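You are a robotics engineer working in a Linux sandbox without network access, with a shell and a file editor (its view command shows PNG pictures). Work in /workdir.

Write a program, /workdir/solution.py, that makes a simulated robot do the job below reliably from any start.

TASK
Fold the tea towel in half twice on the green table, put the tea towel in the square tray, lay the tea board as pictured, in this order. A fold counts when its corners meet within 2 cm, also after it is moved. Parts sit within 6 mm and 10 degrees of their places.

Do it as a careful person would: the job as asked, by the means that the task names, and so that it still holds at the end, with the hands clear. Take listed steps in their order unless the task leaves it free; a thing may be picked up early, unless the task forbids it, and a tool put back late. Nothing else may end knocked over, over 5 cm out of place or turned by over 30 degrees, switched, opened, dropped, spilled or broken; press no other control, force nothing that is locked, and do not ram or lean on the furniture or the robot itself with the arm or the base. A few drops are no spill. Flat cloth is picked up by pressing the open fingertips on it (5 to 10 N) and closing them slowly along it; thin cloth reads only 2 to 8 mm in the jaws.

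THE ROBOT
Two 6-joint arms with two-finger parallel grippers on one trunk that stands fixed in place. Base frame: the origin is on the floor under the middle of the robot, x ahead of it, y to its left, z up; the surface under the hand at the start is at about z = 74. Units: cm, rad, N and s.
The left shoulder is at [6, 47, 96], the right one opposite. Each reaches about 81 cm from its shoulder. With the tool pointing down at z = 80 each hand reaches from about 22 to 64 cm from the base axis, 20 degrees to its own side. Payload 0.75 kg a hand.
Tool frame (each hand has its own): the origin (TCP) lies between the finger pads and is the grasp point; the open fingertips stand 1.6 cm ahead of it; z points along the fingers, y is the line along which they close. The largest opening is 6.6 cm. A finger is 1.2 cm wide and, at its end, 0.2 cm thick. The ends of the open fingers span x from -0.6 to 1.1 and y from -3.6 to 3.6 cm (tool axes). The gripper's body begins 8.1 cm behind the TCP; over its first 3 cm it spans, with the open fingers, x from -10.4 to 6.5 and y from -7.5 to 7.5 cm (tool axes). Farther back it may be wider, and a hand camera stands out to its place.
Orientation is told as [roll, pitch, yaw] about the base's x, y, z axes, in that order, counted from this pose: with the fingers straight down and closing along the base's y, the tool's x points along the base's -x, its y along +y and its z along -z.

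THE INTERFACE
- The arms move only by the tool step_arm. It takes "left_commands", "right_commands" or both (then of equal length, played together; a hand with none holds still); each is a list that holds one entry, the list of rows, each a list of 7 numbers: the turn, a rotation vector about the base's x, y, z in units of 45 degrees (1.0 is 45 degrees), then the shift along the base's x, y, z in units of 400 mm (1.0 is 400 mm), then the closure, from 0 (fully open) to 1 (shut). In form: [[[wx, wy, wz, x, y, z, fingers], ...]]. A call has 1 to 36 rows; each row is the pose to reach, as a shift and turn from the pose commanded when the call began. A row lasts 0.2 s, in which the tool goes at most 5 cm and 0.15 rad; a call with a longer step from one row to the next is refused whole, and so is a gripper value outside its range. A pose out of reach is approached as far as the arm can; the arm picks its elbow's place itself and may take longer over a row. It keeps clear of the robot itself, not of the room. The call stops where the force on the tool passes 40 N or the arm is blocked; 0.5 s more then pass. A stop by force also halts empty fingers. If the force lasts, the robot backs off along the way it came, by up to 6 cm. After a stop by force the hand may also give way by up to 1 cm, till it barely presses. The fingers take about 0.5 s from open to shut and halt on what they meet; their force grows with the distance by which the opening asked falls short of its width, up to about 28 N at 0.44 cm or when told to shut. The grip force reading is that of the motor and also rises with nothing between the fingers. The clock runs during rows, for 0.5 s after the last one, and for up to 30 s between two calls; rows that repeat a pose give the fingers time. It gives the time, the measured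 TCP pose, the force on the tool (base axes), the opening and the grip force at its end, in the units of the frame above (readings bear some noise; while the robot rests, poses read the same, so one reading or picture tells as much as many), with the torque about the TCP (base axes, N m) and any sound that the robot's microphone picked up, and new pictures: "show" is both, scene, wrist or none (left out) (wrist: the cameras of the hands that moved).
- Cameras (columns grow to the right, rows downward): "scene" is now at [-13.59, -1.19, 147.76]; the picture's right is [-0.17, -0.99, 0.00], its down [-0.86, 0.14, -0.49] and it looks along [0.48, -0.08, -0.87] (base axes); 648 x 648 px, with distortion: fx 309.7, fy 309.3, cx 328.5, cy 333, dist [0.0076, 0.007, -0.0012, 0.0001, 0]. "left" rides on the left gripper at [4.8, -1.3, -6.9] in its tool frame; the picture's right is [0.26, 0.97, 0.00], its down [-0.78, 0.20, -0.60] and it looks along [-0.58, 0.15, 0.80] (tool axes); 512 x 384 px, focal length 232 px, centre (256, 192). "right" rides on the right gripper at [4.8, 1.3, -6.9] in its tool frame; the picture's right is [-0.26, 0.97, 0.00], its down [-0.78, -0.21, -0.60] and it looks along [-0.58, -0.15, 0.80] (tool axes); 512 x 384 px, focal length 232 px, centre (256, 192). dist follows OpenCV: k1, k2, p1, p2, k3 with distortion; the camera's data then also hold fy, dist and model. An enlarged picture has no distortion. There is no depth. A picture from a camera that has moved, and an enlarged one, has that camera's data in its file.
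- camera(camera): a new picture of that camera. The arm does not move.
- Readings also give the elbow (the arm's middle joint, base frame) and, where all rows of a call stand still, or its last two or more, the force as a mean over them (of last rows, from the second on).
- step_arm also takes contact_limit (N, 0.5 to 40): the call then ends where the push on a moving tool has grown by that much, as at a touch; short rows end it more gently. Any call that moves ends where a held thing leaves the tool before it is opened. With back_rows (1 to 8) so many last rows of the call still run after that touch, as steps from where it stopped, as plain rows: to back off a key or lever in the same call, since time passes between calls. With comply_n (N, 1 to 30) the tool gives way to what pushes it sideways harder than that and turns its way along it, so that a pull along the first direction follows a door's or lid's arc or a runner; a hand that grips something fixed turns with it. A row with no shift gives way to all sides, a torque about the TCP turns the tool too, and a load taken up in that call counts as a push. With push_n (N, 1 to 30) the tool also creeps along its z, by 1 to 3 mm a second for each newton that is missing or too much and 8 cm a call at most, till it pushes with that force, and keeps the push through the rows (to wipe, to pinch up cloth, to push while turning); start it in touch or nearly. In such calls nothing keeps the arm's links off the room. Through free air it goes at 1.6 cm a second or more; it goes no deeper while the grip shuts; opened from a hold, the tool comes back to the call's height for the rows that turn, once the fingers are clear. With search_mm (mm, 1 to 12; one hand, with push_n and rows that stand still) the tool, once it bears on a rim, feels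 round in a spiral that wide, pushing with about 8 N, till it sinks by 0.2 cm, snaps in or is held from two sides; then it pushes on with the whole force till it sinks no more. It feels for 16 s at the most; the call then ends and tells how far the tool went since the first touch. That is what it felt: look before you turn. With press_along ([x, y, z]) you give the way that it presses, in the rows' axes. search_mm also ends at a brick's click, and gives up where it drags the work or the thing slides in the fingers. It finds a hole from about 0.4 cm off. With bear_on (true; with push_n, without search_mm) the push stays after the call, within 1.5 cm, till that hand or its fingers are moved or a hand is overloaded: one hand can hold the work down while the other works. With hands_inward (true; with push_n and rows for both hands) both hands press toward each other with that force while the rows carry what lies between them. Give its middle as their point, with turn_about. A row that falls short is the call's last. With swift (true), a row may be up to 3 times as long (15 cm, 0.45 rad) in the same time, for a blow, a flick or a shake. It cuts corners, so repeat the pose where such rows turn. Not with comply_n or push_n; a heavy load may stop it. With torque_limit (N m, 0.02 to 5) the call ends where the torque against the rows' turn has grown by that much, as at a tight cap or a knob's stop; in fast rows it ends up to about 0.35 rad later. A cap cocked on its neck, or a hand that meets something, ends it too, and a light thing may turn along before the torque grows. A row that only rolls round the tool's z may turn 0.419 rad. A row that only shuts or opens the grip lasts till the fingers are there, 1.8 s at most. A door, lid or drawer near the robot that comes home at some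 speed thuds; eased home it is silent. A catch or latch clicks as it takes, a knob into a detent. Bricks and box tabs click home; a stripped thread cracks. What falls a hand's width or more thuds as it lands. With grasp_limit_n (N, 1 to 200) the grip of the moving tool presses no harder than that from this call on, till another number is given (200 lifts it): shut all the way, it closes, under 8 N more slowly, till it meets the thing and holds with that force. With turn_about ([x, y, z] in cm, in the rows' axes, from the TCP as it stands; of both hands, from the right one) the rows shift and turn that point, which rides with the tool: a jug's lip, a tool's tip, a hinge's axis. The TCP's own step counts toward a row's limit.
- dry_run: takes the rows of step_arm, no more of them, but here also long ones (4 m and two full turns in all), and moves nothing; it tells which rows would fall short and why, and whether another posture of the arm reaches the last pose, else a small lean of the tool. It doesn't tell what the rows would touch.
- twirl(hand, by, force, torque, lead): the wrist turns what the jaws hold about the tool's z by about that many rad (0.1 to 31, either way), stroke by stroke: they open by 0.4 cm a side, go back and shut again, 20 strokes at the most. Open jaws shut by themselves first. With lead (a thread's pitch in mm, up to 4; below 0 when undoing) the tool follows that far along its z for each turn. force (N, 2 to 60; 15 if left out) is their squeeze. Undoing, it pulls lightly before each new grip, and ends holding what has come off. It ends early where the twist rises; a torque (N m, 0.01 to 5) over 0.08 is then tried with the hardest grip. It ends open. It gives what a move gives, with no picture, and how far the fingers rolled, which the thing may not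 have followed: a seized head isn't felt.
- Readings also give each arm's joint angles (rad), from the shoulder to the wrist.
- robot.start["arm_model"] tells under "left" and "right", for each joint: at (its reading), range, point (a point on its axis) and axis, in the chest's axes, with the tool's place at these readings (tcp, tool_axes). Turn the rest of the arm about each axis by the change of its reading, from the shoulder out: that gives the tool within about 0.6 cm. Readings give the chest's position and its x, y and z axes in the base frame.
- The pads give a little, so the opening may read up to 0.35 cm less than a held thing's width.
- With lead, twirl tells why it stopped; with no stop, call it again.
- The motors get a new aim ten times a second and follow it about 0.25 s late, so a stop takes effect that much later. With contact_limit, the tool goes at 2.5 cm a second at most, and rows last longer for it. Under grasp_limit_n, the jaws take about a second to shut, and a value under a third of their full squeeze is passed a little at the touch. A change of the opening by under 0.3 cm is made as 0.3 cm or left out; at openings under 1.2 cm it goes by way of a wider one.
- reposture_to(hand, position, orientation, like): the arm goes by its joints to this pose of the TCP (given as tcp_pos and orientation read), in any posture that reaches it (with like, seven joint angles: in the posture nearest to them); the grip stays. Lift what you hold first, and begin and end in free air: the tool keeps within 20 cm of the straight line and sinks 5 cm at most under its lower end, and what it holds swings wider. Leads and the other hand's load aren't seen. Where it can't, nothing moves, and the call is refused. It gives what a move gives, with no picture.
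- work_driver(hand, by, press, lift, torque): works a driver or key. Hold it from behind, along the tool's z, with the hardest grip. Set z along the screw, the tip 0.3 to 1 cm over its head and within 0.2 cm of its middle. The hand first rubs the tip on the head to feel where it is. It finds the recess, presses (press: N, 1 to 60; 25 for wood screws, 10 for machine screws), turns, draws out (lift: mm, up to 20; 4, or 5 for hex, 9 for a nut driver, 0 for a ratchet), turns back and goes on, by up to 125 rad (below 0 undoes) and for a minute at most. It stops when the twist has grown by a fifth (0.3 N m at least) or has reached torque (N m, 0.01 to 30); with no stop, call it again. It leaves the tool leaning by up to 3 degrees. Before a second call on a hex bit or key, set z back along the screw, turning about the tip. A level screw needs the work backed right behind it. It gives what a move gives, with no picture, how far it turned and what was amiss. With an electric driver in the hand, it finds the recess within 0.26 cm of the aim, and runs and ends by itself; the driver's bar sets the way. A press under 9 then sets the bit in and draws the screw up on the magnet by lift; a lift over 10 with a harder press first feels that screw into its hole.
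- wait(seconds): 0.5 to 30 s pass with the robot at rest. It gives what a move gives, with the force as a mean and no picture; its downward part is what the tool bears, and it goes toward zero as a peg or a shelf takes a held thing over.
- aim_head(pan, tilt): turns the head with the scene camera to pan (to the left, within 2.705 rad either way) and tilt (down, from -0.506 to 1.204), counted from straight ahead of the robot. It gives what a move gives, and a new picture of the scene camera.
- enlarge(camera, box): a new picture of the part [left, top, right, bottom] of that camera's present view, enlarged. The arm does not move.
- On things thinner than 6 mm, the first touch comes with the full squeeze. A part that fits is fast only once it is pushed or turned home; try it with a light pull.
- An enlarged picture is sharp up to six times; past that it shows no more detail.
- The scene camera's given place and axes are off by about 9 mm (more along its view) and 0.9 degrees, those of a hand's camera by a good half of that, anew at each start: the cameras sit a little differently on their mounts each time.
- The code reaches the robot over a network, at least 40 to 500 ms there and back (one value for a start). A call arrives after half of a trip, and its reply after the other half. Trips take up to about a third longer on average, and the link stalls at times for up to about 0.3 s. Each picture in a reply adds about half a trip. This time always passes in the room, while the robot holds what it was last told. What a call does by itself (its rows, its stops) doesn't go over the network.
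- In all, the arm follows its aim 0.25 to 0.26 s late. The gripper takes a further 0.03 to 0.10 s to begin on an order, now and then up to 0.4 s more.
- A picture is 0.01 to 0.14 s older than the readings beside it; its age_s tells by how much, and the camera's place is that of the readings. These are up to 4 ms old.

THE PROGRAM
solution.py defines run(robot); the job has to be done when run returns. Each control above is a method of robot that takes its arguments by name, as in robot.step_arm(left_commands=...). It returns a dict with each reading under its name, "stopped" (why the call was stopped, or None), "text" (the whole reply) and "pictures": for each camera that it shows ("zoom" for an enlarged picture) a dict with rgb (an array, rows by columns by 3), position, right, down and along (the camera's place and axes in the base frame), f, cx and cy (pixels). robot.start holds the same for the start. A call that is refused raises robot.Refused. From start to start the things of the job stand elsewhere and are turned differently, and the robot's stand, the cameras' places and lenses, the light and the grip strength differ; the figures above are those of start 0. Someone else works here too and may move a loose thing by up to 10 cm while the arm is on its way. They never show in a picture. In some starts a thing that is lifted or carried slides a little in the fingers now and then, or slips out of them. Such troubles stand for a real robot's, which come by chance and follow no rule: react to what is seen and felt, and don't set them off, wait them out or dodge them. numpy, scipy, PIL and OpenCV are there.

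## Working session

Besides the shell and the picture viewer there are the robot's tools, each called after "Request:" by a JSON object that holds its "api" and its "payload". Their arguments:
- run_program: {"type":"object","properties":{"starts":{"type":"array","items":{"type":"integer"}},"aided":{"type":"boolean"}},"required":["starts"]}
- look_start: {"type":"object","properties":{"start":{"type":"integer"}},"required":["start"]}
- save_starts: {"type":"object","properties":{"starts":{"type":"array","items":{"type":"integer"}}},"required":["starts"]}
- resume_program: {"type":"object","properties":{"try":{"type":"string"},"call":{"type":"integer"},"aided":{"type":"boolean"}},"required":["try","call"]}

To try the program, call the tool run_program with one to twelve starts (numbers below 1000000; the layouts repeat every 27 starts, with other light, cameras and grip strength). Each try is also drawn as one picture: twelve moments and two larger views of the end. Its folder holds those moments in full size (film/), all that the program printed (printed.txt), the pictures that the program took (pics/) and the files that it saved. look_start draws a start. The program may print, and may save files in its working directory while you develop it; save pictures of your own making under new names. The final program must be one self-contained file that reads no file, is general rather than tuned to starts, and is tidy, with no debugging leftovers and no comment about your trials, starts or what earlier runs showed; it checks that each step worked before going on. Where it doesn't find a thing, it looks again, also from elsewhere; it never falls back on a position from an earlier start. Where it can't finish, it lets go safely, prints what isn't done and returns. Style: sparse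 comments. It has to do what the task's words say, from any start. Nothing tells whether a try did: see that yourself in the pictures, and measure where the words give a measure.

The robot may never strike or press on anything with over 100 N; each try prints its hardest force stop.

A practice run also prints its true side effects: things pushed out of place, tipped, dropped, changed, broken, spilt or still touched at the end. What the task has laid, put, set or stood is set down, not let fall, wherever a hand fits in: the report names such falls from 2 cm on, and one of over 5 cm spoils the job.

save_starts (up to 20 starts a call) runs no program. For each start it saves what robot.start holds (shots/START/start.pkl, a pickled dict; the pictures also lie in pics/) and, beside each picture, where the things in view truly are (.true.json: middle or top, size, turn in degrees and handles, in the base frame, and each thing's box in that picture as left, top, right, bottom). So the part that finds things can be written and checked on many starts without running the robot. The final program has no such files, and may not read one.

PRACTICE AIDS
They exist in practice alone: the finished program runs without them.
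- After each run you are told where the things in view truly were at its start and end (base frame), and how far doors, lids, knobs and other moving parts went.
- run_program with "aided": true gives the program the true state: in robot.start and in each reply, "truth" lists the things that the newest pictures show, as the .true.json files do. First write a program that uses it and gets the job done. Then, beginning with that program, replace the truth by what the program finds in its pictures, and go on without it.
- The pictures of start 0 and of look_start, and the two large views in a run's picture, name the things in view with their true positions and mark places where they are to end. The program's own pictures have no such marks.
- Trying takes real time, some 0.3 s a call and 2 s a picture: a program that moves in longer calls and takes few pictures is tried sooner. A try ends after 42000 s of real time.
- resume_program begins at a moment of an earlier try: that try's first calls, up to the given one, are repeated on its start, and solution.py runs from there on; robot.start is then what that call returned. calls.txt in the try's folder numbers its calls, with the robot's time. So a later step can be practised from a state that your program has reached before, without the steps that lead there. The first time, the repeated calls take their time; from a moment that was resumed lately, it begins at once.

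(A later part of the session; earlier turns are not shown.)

View /workdir/pics/a.png

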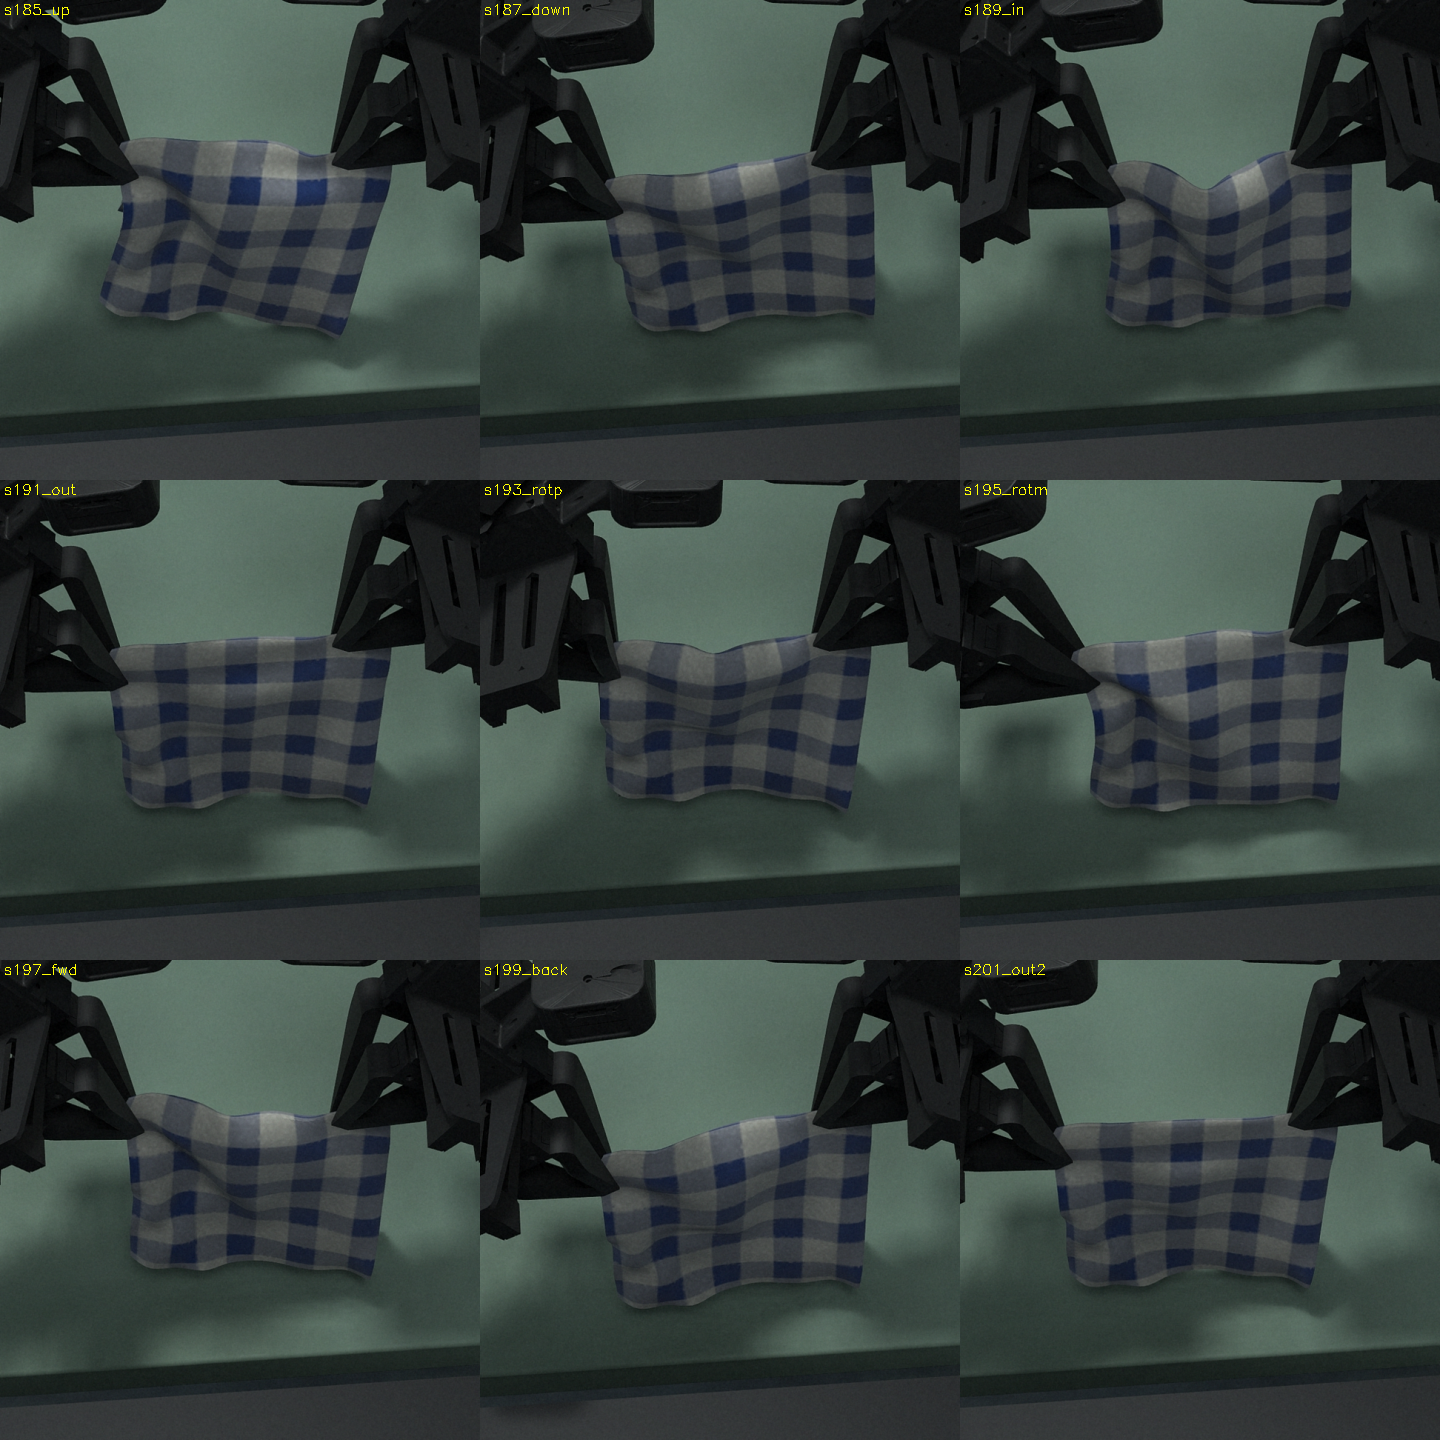

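```bash
cd /workdir && wc -l src/*.py && cat src/h_folder.py
```

```text
   461 src/a_core.py
   195 src/b_board.py
   129 src/c_things.py
   167 src/d_scene.py
   133 src/e_porter.py
   266 src/f_hands.py
   159 src/g_cloth.py
   544 src/h_folder.py
  2054 total


# ---------------------------------------------------------------- handling the towel

PAD = np.array([0.5, 0.0, TIP])
SIDE = {"left": 1, "right": -1}
AHEAD = np.array([1.0, 0.0])
PRESSING = {"press_along": [0, 0, -1]}
PITCHES = np.radians([0, 12, 22, 30, 36, 42, 48, 54, -12, -22, -30])
CARRY_PITCHES = np.radians([12, 22, 30, 36, 42, 47])
TRAIL = 9.0
DRIFT = 0.6
INSET = 3.6


def touching(point, axes):
    return point - axes @ PAD, axes


def holding(hand, xy, height, yaw, lean=np.zeros(2)):
    """The pose with the fingertips at a point, leant along a vector and as much farther out as the reach needs."""
    point = at(xy, TABLE + height)
    leans = lean + np.arange(0, 1.3, 0.01)[:, None] * heading(bearing(hand, point))
    fingers = at(unit(leans) * np.sin(norm(leans))[:, None], -np.cos(norm(leans)))
    stretch = norm(point - (HAND_LENGTH + TIP) * fingers - SHOULDER[hand])
    lean = leans[np.argmin(np.maximum(stretch - 2 * norm(leans), 56.6))]
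    return touching(point, tool(yaw, norm(lean), angle_of(lean)))


def hand_gap(step):
    left, right = (position + gripper_points(4.0)[0] @ axes.T for position, axes in step.values())
    return cdist(left, right).min()


def inward_lean(span):
    """How far two hands have to lean toward each other to pinch a span apart without touching."""
    return np.clip(1.0 - 0.034 * span, 0.25, 0.75)


def blend(first, last, part):
    return first + part * (last - first)


@dataclass
class Grip:
    """A place to pinch the cloth. The fingers close across the yaw and lean along it."""
    xy: np.ndarray
    yaw: float
    pitch: float = 0.0
    tilt: float = 0.0
    floor: float = TABLE

    def pose(self, height=0.0):
        axes = turn(self.tilt * at(heading(self.yaw), 0.0)) @ tool(self.yaw, self.pitch, self.yaw)
        return touching(at(self.xy, self.floor + height + 0.6 * abs(np.sin(self.pitch))), axes)

    @property
    def lean(self):
        return self.pitch * heading(self.yaw)


def poses(grips, height=0.0):
    return {hand: grip.pose(height) for hand, grip in grips.items()}


class Folder:
    """Spreads the towel, folds it twice and lays it in the tray."""

    def __init__(self, rig, scene, porter):
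        self.rig, self.scene, self.porter = rig, scene, porter
        self.place = scene.folding_place()
        self.home = self.place - 2.3 * AHEAD
        elbow_room = np.array([self.place[0] - 7, max(self.place[1], -5), 0])
        self.zone = within(at(self.place, 0.0), FOLDING_SIZE, MAP.xy) | within(elbow_room, np.array([22, 30]), MAP.xy)
        self.room = self.free = None

    def prepare(self, area=False):
        """Look over the table, clear the folding place and see how the towel lies."""
        self.scene.survey()
        self.porter.clear(self.zone | area)
        self.map_room()
        if not self.scene.towel.any():
            raise Trouble("the towel is not in sight")
        return self.look(MAP.outline(self.scene.towel))

    def map_room(self):
        heights = self.scene.heights(towel=0)
        self.room = Room(heights)
        self.free = MAP.distance_to((heights > TABLE) | ~self.scene.ground)

    def crowding(self, middle, size):
        """What it costs to let the towel cover a rectangle that comes near other things or the table's edge."""
        return 5 * max(0, 1.5 - self.free[within(at(middle, 0.0), np.array(size), MAP.xy)].min()) ** 2

    def look(self, points, margin=3.0, floor=TABLE):
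        view = self.rig.look("scene", at(points, floor), margin)
        middle = (np.min(points, 0) + np.max(points, 0)) / 2
        return Cloth(view, middle, floor, grown(self.scene.pixels_of_things(view), 3), self.scene.ground)

    def effort(self, steps, opening=4.0, apart=2.4):
        """What a series of poses of one or both hands costs; infinite if one is blocked or out of reach."""
        worst = max(strain(hand, *pose) for step in steps for hand, pose in step.items())
        if worst > 1:
            return np.inf
        spare = min(self.room.spare(*pose, opening) for step in steps for pose in step.values())
        gap = min(hand_gap(step) for step in steps) if len(steps[0]) == 2 else np.inf
        if spare < 0.1 or gap < apart:
            return np.inf
        return 1.5 * worst ** 2 + 3 * max(0, 1 - spare) + 0.5 * max(0, 4 - gap)

    def grips_at(self, hand, xy, yaw, turns=(0.0,), pitches=PITCHES, floor=TABLE):
        """The ways to pinch at a point with their costs, the best first."""
        grips = [(Grip(xy, yaw + turned, pitch, floor=floor), 1.5 * abs(turned) + abs(pitch)) for turned in turns for pitch in pitches]
        ways = [(cost + self.effort([{hand: grip.pose()}]), grip) for grip, cost in grips]
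        return sorted((way for way in ways if way[0] < np.inf), key=lambda way: way[0])

    def follow(self, steps, **options):
        """Go through poses; tells whether that went undisturbed."""
        return not self.rig.move({hand: [(*step[hand], None) for step in steps] for hand in steps[0]}, **options)

    def lift(self, steps):
        """Go through poses after a pinch. The first one takes the pressure off, so that the others are met."""
        return self.follow(steps[:1], speed=1.5) and self.follow(steps[1:], speed=2.5, spin=0.09)

    def tips(self, hand):
        position, axes = self.rig.pose(hand)
        return position + axes @ PAD

    def holds(self, hand):
        return self.rig.closure[hand] == 1 and 0.08 < self.rig.opening(hand) < 2.0

    def hover(self, grips, width):
        self.rig.move({hand: [(*grip.pose(15), width), (*grip.pose(4), None)] for hand, grip in grips.items()})

    def press(self, grips, push):
        """Bring the fingertips down on the cloth; tells whether nothing was in the way."""
        aims = {hand: replace(grip, xy=grip.xy - DRIFT * heading(bearing(hand, grip.xy))) for hand, grip in grips.items()}
        if not all(self.follow([poses(aims, height)], rows=2) for height in (2, 0.7)):
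            return False
        self.rig.move({hand: [(None, None, None)] for hand in grips}, rows=5, push_n=push, **PRESSING)
        return True

    def pinch(self, grips, width):
        """Press the open fingertips on the cloth and close them."""
        rig = self.rig
        self.hover(grips, width)
        empty = grips
        for attempt in range(3):
            if not self.press(empty, 6.0 + attempt):
                return False
            rig.move({hand: [(None, None, 0.0)] for hand in empty}, rows=6, push_n=6.0 + attempt, grasp_limit_n=200, **PRESSING)
            empty = {hand: grip for hand, grip in empty.items() if not self.holds(hand)}
            if not empty:
                break
            rig.move({hand: [(rig.position(hand) + 3 * UP, None, None), (None, None, width + 0.4 * (attempt + 1))]
                      for hand in empty}, rows=2)
        return not empty

    def release(self, hands, width=3.0, sweep=np.zeros(2)):
        """Open the fingers, moving by sweep meanwhile, and take the hands away."""
        rig = self.rig
        dips = {hand: width / 2 * abs(rig.axes(hand)[2, 1]) for hand in hands}
        rig.move({hand: [(rig.position(hand) + at(sweep, dips[hand]), None, width)] for hand in hands}, rows=4)
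        self.leave(hands)

    def unpinch(self, hands, width):
        """Open the fingers while they press on the cloth, which irons out what they held."""
        self.rig.move({hand: [(None, None, None)] for hand in hands}, rows=4, push_n=3.0, **PRESSING)
        self.rig.move({hand: [(None, None, width)] for hand in hands}, rows=6, push_n=3.0, **PRESSING)
        self.leave(hands)

    def leave(self, hands):
        rig = self.rig
        rig.move({hand: [(rig.position(hand) + 3 * UP - 3 * rig.axes(hand)[:, 2], None, None)] for hand in hands}, rows=2)
        rig.park()

    def put_down(self):
        """Lay down whatever the hands still hold, on the folding place."""
        rig = self.rig
        hands = [hand for hand in HANDS if self.holds(hand)]
        if len(hands) == 1 and self.tips(hands[0])[2] > TABLE + 8:
            rig.park([other(hands[0])])
            return self.trail(hands[0])
        if hands:
            rig.move({hand: [(rig.position(hand) - max(self.tips(hand)[2] - TABLE - 2, 0) * UP, None, None)]
                      for hand in hands}, speed=2.5)
        return self.release(HANDS)

    # ------------------------------------------------------------ spreading

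    def fetch(self, cloth):
        """Press on the crumpled towel and slide it to where both hands reach all round it."""
        goal = np.array([self.place[0] + 1, np.clip(0, self.place[1] - 5, self.place[1] + 5)])
        ways = [(cost + self.effort([{hand: replace(grip, xy=goal).pose()}]), hand, grip) for hand in HANDS
                for cost, grip in self.grips_at(hand, cloth.middle, bearing(hand, cloth.middle), (0.0, -0.3, 0.3))[:4]]
        cost, hand, grip = min(ways, key=lambda way: way[0], default=(np.inf,) * 3)
        if cost == np.inf or norm(goal - cloth.middle) < 4:
            return False
        self.hover({hand: grip}, JAW)
        if self.press({hand: grip}, 3.0):
            self.rig.go(hand, at(goal - cloth.middle, 0.0) + self.rig.position(hand), speed=1.0, push_n=3.0, **PRESSING)
        self.leave([hand])
        return True

    def trail(self, hand):
        """Let the towel hang from one hand and draw it out across the folding place."""
        yaw = bearing(hand, self.place)
        lift = [{hand: holding(hand, blend(self.tips(hand)[:2], self.place, 0.7), 33, yaw)}]
        strokes = [[{hand: holding(hand, self.place + along * direction, height, yaw)}
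                    for along, height in ((-12, 38), (-12, 38), (-9, 29), (-1, 19), (7, 9), (11, 4), (11, 1.5))]
                   for direction in heading(np.arange(0.4, 6.3, np.pi / 4))]
        if self.follow(lift, speed=3):
            self.follow(min(strokes, key=self.effort), speed=2.2)
        self.release([hand])

    def spread_by_one(self, cloth, attempt):
        """Draw the towel out by a corner, or by what looks most like one."""
        ways = []
        for index, bend, match in cloth.tips:
            xy = cloth.outline[index] + (4.5 if match > 0.9 else 2.5) * left_of(cloth.tangents[index])
            for hand in HANDS:
                for cost, grip in self.grips_at(hand, xy, bearing(hand, xy), (0.0, -0.6, 0.6))[:1]:
                    ways.append((0.1 * cost - match - 0.1 * bend - 0.3 * (match > 0.9), hand, grip))
        if not ways:
            raise Trouble("the towel is out of reach")
        _, hand, grip = sorted(ways, key=lambda way: way[0])[attempt % 3 % len(ways)]
        if self.pinch({hand: grip}, 3.6):
            above = holding(hand, blend(grip.xy, cloth.middle, 0.6), 18, grip.yaw, grip.lean)
            self.follow([{hand: grip.pose(4)}, {hand: above}], speed=2.5)
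        self.put_down()

    def hanging(self, ahead, height, span):
        """Both hands holding the towel across the folding place, some way ahead of its middle."""
        return {hand: holding(hand, self.place + [ahead, side * span / 2], height, -side * np.pi / 2,
                              [0, -side * inward_lean(span)]) for hand, side in SIDE.items()}

    def lifting(self, grips, middle):
        """From the pinches up to where the towel hangs free, across the folding place."""
        centre = (grips["left"].xy + grips["right"].xy) / 2
        chord = grips["left"].xy - grips["right"].xy
        span, spin = norm(chord) - 0.6, wrap(np.pi / 2 - angle_of(chord))
        steps = [poses(grips, 3)]
        for xy, height, part in ((blend(centre, middle, 0.3), 10, 0.05), (blend(centre, middle, 0.7), 18, 0.2),
                                 (blend(middle, self.place, 0.2), 24, 0.4), (blend(middle, self.place, 0.5), 28, 0.6),
                                 (blend(middle, self.place, 0.8), 30, 0.8), (self.place, 30, 1.0)):
            across = heading(angle_of(chord) + part * spin)
            steps.append({})
            for hand, side in SIDE.items():
                grip = grips[hand]
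                yaw = grip.yaw + part * (spin + wrap(-side * np.pi / 2 - spin - grip.yaw))
                lean = blend(grip.lean, -side * inward_lean(span) * across, min(1, 2 * part))
                steps[-1][hand] = holding(hand, xy + side * span / 2 * across, height, yaw, lean)
        return steps

    def raised(self, step):
        """A step with each hand lifted a little where it would touch something."""
        rises = np.arange(0, 3.6, 0.5)
        return {hand: (position + next((rise for rise in rises if self.room.spare(position + rise * UP, axes, 3.0) > 0.3), 0) * UP, axes)
                for hand, (position, axes) in step.items()}

    def laying(self, span, sense):
        """The cost and the poses of a stroke that lays the hanging towel down, as long as the hands reach.

        Coming down, the hands go back a little, so that the hem and its corners do not get under the towel.
        """
        drop = TOWEL - INSET - 1.7
        parts = np.array([0, 0, 0.04, 0.17, 0.35, 0.58, 0.78, 0.92, 0.98, 0.9, 1])
        heights = (drop + 5, drop + 5, drop + 2.8, drop, drop - 3.7, drop - 8.2, 10.5, 7, 4.5, 1.0, 0.7)
        edge = MAP.xy[self.scene.ground][:, 0].min() - self.place[0]
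        ends = np.array([-17, 14.2 - INSET]) if sense > 0 else np.array([17, INSET - 16.2])
        best = np.inf, None
        for shift in (0, 1.5, 3, 4.5, 7, 10):
            first, last = np.maximum(ends - shift, np.minimum(ends, edge + (0.5 if sense > 0 else INSET)))
            level = [self.hanging(ahead, height, span) for ahead, height in zip(blend(first, last, parts), heights)]
            steps = list(map(self.raised, level))
            cost = self.effort(steps, 3.0) + 0.2 * shift + 0.6 * (np.ptp(ends) - abs(last - first))
            cost += 0.6 * sum(steps[-1][hand][0][2] - level[-1][hand][0][2] for hand in HANDS)
            best = (cost, steps) if cost < best[0] else best
        return best

    def plan_spreading(self, cloth):
        """The best way to lift the towel with both hands: the grips, the sense of the stroke, whether it is taut."""
        @cache
        def ways(hand, index, sector):
            xy = cloth.outline[index] + INSET * left_of(cloth.tangents[index])
            return self.grips_at(hand, xy, sector * 0.05, (0.0, -0.25, 0.25, -0.5, 0.5))[:16]

        strokes = {sense: self.laying(18.0, sense)[0] + 2.5 * (sense < 0) for sense in (1, -1)}
        best, plan = -np.inf, None
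        for worth, first, second, taut in islice(cloth.pairs(), 120):
            if worth < best + 2:
                break
            along = angle_of(cloth.outline[second] - cloth.outline[first])
            yaws = along + np.clip(wrap(angle_of(cloth.tangents[[first, second]]) - along), -0.5, 0.5) + [0, np.pi]
            for sense, hands in ((1, HANDS[::-1]), (-1, HANDS)):
                if sense * np.sin(along) < -0.2:
                    continue
                choices = [ways(hand, index, round(yaw / 0.05)) for hand, index, yaw in zip(hands, (first, second), yaws)]
                both = sorted(((a + b, dict(sorted(zip(hands, (one, two))))) for a, one in choices[0] for b, two in choices[1]),
                              key=lambda way: way[0])
                for cost, grips in islice((way for way in both if hand_gap(poses(way[1])) > 2.8), 3):
                    cost += self.effort(self.lifting(grips, cloth.middle), 0.5) + strokes[sense] - min(strokes.values())
                    if worth - cost > best:
                        best, plan = worth - cost, (grips, sense, taut)
        return plan

    def span(self):
        return norm(self.tips("left") - self.tips("right"))

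    def stretch(self):
        """Draw the hands apart till the cloth between them holds them back."""
        span = self.span()
        while span < 23 and all(map(self.holds, HANDS)):
            before = span
            stopped = not self.follow([self.hanging(0, 30, span + 2)], rows=3)
            span = self.span()
            if stopped or span < before + 1.0:
                return span - 1.0
        return span

    def spread_by_two(self, cloth, grips, sense, taut):
        """Lift the towel with both hands and lay it down in one stroke that smooths it."""
        if self.pinch(grips, 3.4) and self.lift(self.lifting(grips, cloth.middle)):
            _, stroke = self.laying(self.span() if taut else self.stretch(), sense)
            if stroke and all(map(self.holds, HANDS)) and self.follow(stroke, speed=2.2):
                low = all(self.tips(hand)[2] < TABLE + 1.5 for hand in HANDS)
                return self.unpinch(HANDS, 4.4) if INSET > 3 and low else self.release(HANDS)
        return self.put_down()

    def touches(self, hand, xy, floor=TABLE):
        """The ways to press a fingertip on a point with their costs, the best first."""
        return self.grips_at(hand, xy, bearing(hand, xy), (0.0, -0.4, 0.4, -0.8, 0.8), floor=floor)

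    def pull_apart(self, grips, way):
        """Press on two points of the cloth and draw each outward by some way."""
        outward = unit(grips["left"].xy - grips["right"].xy)
        self.hover(grips, 0.8)
        if self.press(grips, 3.0):
            self.rig.move({hand: [(self.rig.position(hand) + at(side * way * outward, 0.0), None, None)] for hand, side in SIDE.items()},
                          speed=0.5, push_n=3.0, **PRESSING)
        self.leave(HANDS)

    def smooth(self, cloth):
        """Pull the two corners apart that lie too near to each other; tells whether there are such."""
        tips = cloth.outline[np.argmin(cdist(cloth.corners, cloth.outline), 1)]
        points = tips + 2.2 * unit(cloth.middle - tips)
        touches = {hand: [self.touches(hand, point)[:4] for point in points] for hand in HANDS}
        plans = []
        for first, second in permutations(range(4), 2):
            slack = TOWEL * (1 if (first - second) % 2 else np.sqrt(2)) - norm(tips[first] - tips[second])
            for a, left in touches["left"][first] if slack > 0.9 else ():
                for b, right in touches["right"][second]:
                    grips = {"left": left, "right": right}
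                    if hand_gap(poses(grips)) > 4 and (left.xy - right.xy) @ [-0.5, 1] > 0:
                        plans.append((0.3 * (a + b) - slack, grips, slack))
        if plans:
            _, grips, slack = min(plans, key=lambda plan: plan[0])
            self.pull_apart(grips, slack / 2 + 1.2)
        return bool(plans)

    def lies_flat(self, cloth, leniency):
        if cloth.area < 0.88 * TOWEL ** 2:
            return False
        sides, stray, lack = cloth.flaws(TOWEL, TOWEL)
        return np.abs(sides).max() < 1.6 * leniency and stray < 1.3 * leniency and lack < 1.5 * leniency

    def spread(self):
        cloth = self.prepare()
        if cloth.area < 0.6 * TOWEL ** 2 and self.fetch(cloth):
            cloth = self.prepare()
        for attempt in range(12):
            if self.lies_flat(cloth, 1 + 0.1 * attempt):
                return cloth
            plan = self.plan_spreading(cloth)
            if plan:
                self.spread_by_two(cloth, *plan)
            else:
                self.spread_by_one(cloth, attempt)
            cloth = self.prepare()
        raise Trouble("the towel could not be spread")

    # ------------------------------------------------------------ folding

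    def halving(self, grips, strip):
        """Lift the towel by its middle line, turn that to point ahead and lay both halves down to its left."""
        centre = (grips["left"].xy + grips["right"].xy) / 2
        chord = grips["right"].xy - grips["left"].xy

        def step(xy, height, part):
            yaw = blend(angle_of(chord), 0.0, part)
            return {hand: holding(hand, xy - side * (norm(chord) / 2 - 0.2) * heading(yaw), height, yaw,
                                  blend(grips[hand].lean, 0.4 * (side > 0) * heading(yaw), part))
                    for hand, side in SIDE.items()}

        start = strip + [0, 9.5]
        lift = [step(centre, height, 0) for height in (3, 10, 16)]
        lift += [step(blend(centre, start, part), 16, part) for part in (*np.linspace(0.1, 1, 10), 1, 1)]
        stroke = ((8, 13), (2, 8.5), (-3, 4), (-6.5, 1.5), (-6.6, 0.7))
        return lift, [step(strip + [0, y], height, 1) for y, height in stroke]

    def fold_once(self, cloth):
        middles, across = cloth.middle_line()
        grips = {}
        for hand, middle in zip(HANDS, middles):
            ways = self.grips_at(hand, middle + 1.9 * SIDE[hand] * across + 0.6 * left_of(across), angle_of(across))
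            if not ways:
                return False
            grips[hand] = ways[0][1]
        plans = []
        for shift in np.arange(-8, 8.1, 2):
            strip = self.home + [0, shift]
            lift, lay = self.halving(grips, strip)
            later = self.effort([{hand: Grip(strip + [0, 5 * side], -side * np.pi / 2, 0.6).pose() for hand, side in SIDE.items()}],
                                apart=1.0)
            later = min(later, 20) + self.crowding(strip + [0, 1], (TOWEL, 16)) + 0.05 * abs(shift)
            plans.append((self.effort([poses(grips)] + lift + lay, 3.0) + later, lift, lay))
        cost, lift, lay = min(plans, key=lambda plan: plan[0])
        if cost < np.inf and self.pinch(grips, 3.0) and self.lift(lift) and self.follow(lay, speed=1.5):
            self.release(HANDS)
            return True
        self.put_down()
        return False

    def quartering(self, grips, span, crease):
        """Lift the halved towel by its middle line and draw it out toward a crease, both halves trailing.

        The hands tilt as far back as they can: that keeps the layers from shifting on each other as they bend.
        """
        centre, yaw = (grips["left"].xy + grips["right"].xy) / 2, grips["left"].yaw

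        def step(xy, height, tilt=0.0, yaw=-np.pi / 2):
            both = {hand: Grip(xy - side * span / 2 * heading(yaw), yaw + np.pi * (side < 0), 0.57, -side * tilt)
                    .pose(height - 1.5 * (side > 0)) for hand, side in SIDE.items()}
            hard = max(strain(hand, *pose) for hand, pose in both.items()) > 0.7
            return step(xy, height, tilt - 0.05) if hard and tilt > 0 else both

        lift = [step(centre, height, yaw=yaw) for height in (5, 10, 16)] + [step(crease - 15 * AHEAD, 16)] * 3
        stroke = ((-14.5, 13, 0), (-11, 10, 0.35), (-7.5, 8, 0.7), (-3.5, 6.8, 1.0), (-1.2, 4.3, 0.8), (0, 2, 0.55))
        return lift, [step(crease + ahead * AHEAD, height, tilt) for ahead, height, tilt in stroke]

    def fold_again(self, cloth):
        """The right hand raises a ridge in both layers, the left one takes its other end, and both fold along it."""
        middles, across = cloth.middle_line()
        right = Grip(middles[1] - 3.1 * across, angle_of(-across), 0.56)
        pulled = Grip(right.xy + 1.3 * across, right.yaw, right.pitch)
        left = Grip(middles[0] + 2.5 * across, angle_of(across), 0.72)
        grips = {"left": left, "right": pulled}
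        plans = []
        for ahead in (-3.5, -2.0, -0.5, 1.5):
            for aside in np.arange(-6, 13, 3):
                crease = self.place + [ahead, aside]
                later = min(self.plan_drawing(crease - 6 * AHEAD, AHEAD, hasty=True)[0], 20)
                lift, lay = self.quartering(grips, 10.0, crease)
                later += self.crowding(crease - 7 * AHEAD, (16, 15)) + 0.1 * abs(ahead + 0.5)
                plans.append((self.effort(lift + lay, 1.0, 1.0) + later, crease))
        cost, crease = min(plans, key=lambda plan: plan[0])
        cost += self.effort([{"right": right.pose()}]) + self.effort([{"left": left.pose(), "right": pulled.pose(4)}])
        if (cost < np.inf and self.pinch({"right": right}, 3.7)
                and self.lift([{"right": right.pose(2)}, {"right": pulled.pose(4)}])
                and self.pinch({"left": left}, 4.9)):
            lift, lay = self.quartering(grips, (self.tips("right") - self.tips("left"))[:2] @ across + 0.3, crease)
            if self.lift(lift) and self.follow(lay, speed=1.8):
                self.release(HANDS, 3.0, 1.3 * AHEAD)
                return True
        self.put_down()
        return False

    def coax(self, edge, outward, step, floor):
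        """Draw a top layer that lies a step short up to the edge: one finger pins the layers below, the other slides it."""
        rig, width = self.rig, step + 1.3
        xy = edge - (0.5 + width / 2) * outward
        ways = [way for sense in (-1, 1) for way in self.grips_at("left", xy, angle_of(sense * left_of(outward)), floor=floor)]
        if not ways:
            return False
        grip = min(ways, key=lambda way: way[0])[1]
        grip.tilt = -np.sign(left_of(heading(grip.yaw)) @ outward) * 0.15 / width
        self.hover({"left": grip}, width)
        if self.press({"left": grip}, 5.0):
            rig.move({"left": [(None, None, width - step + 0.6)]}, rows=5, push_n=5.0, **PRESSING)
        self.leave(["left"])
        return True

    # ------------------------------------------------------------ into the tray

    def drawing(self, grip, outward, onward, swing):
        """Draw the folded towel by its crease, like a trailer, over the tray's rim till it lies along onward.

        Gives the poses, the patch of table that the towel sweeps, and how sharply it turns.
        """
        first, last = grip.xy - TRAIL * outward, self.scene.tray[:2] + (5.3 - TRAIL) * onward
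        t, reach = np.linspace(0, 1, 18)[:, None], swing * norm(last - first)
        axle = ((1 - t) ** 2 * ((1 + 2 * t) * first + 3 * t * reach * outward)
                + t ** 2 * ((3 - 2 * t) * last - 1.2 * (1 - t) * norm(last - first) * onward))
        facing = np.vstack([outward, unit(np.gradient(axle, axis=0))[1:-1], onward])
        way = axle + TRAIL * facing
        to_go = np.cumsum(norm(np.diff(way, axis=0, append=way[-1:]))[::-1])[::-1]
        heights = np.interp(to_go, [0, 2.5, 10, 22, 29], [1.3, 2.5, 5.8, 6.0, 2.5])
        tilts = np.interp(to_go, [0, 4, 0.6 * to_go[0], to_go[0]], [0.1, 0.4, 0.4, 0.0])
        turns = np.unwrap(wrap(angle_of(facing) - angle_of(outward)))
        pitches = np.linspace(grip.pitch, min(grip.pitch, 0.6), len(way))
        steps = [{"left": holding("left", xy, height, yaw, pitch * heading(yaw) + tilt * along)}
                 for xy, along, yaw, height, pitch, tilt in zip(way, facing, grip.yaw + turns, heights, pitches, tilts)]
        swept = np.zeros(MAP.shape, np.uint8)
        for middle, along in zip(way - 5.3 * facing, facing):
            fill_hull(swept, np.stack(MAP.index(on_board(np.append(middle, angle_of(along)), 17 * SQUARE))[::-1], 1))
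        return steps, swept > 0, np.abs(np.diff(turns)).sum()

    def plan_drawing(self, middle, outward, hasty=False):
        """The best way into the tray for the folded towel: its cost, the grip, the poses, the patch swept, the last heading."""
        scene = self.scene
        things = [MAP.index(thing.foot) + (thing.kind.span,) for thing in scene.loose]
        plans = [(np.inf,) * 5]
        ways = [(cost + 1.5 * aside, grip) for aside in (0, 1.5, 3) for cost, grip in self.grips_at(
            "left", middle + 5.8 * outward + aside * left_of(outward), angle_of(-left_of(outward)), pitches=CARRY_PITCHES)]
        for cost, grip in sorted(ways, key=lambda way: way[0])[:1 if hasty else 3]:
            grip.tilt = -0.05
            for askew in (0.0, 0.25, 0.7) if hasty else (-0.3, -0.15, 0.0, 0.2, 0.35, 0.7, 1.25, 1.55):
                for swing in (0.3,) if hasty else (0.15, 0.3, 0.45):
                    onward = heading(np.pi / 2 + wrap(4 * scene.tray[2]) / 4 - askew)
                    steps, swept, turning = self.drawing(grip, outward, onward, swing)
                    gap = MAP.distance_to(swept)
                    hindrance = 2 * sum(gap[row, column] < span for row, column, span in things)
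                    hindrance += 0.5 * np.sum(swept & (scene.clutter > TABLE + 1)) + 0.02 * np.sum(swept & ~scene.ground)
                    fit = 1.5 * np.sin(2 * askew) ** 4 + 0.8 * turning + 2 * abs(swing - 0.3)
                    plans.append((cost + self.effort(steps, 1.0) + hindrance + fit, grip, steps, swept, onward))
        return min(plans, key=lambda plan: plan[0])

    def to_tray(self, cloth):
        for cleared in (False, True):
            near_left, near_right, far_right, far_left = cloth.corners
            outward = left_of(unit(near_right - near_left))
            middle = cloth.corners.mean(0)
            middle += (((near_left + near_right) / 2 - middle) @ outward + 7.2) * outward
            cost, grip, steps, swept, onward = self.plan_drawing(middle, outward)
            if cost == np.inf:
                raise Trouble("there is no way to the tray")
            if cleared or not self.porter.standing_in(swept):
                break
            cloth = self.prepare(swept)
        if self.pinch({"left": grip}, 5.0) and self.lift(steps):
            self.release(["left"], 2.8, 1.4 * onward)
            return True
        self.put_down()
        return False
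```

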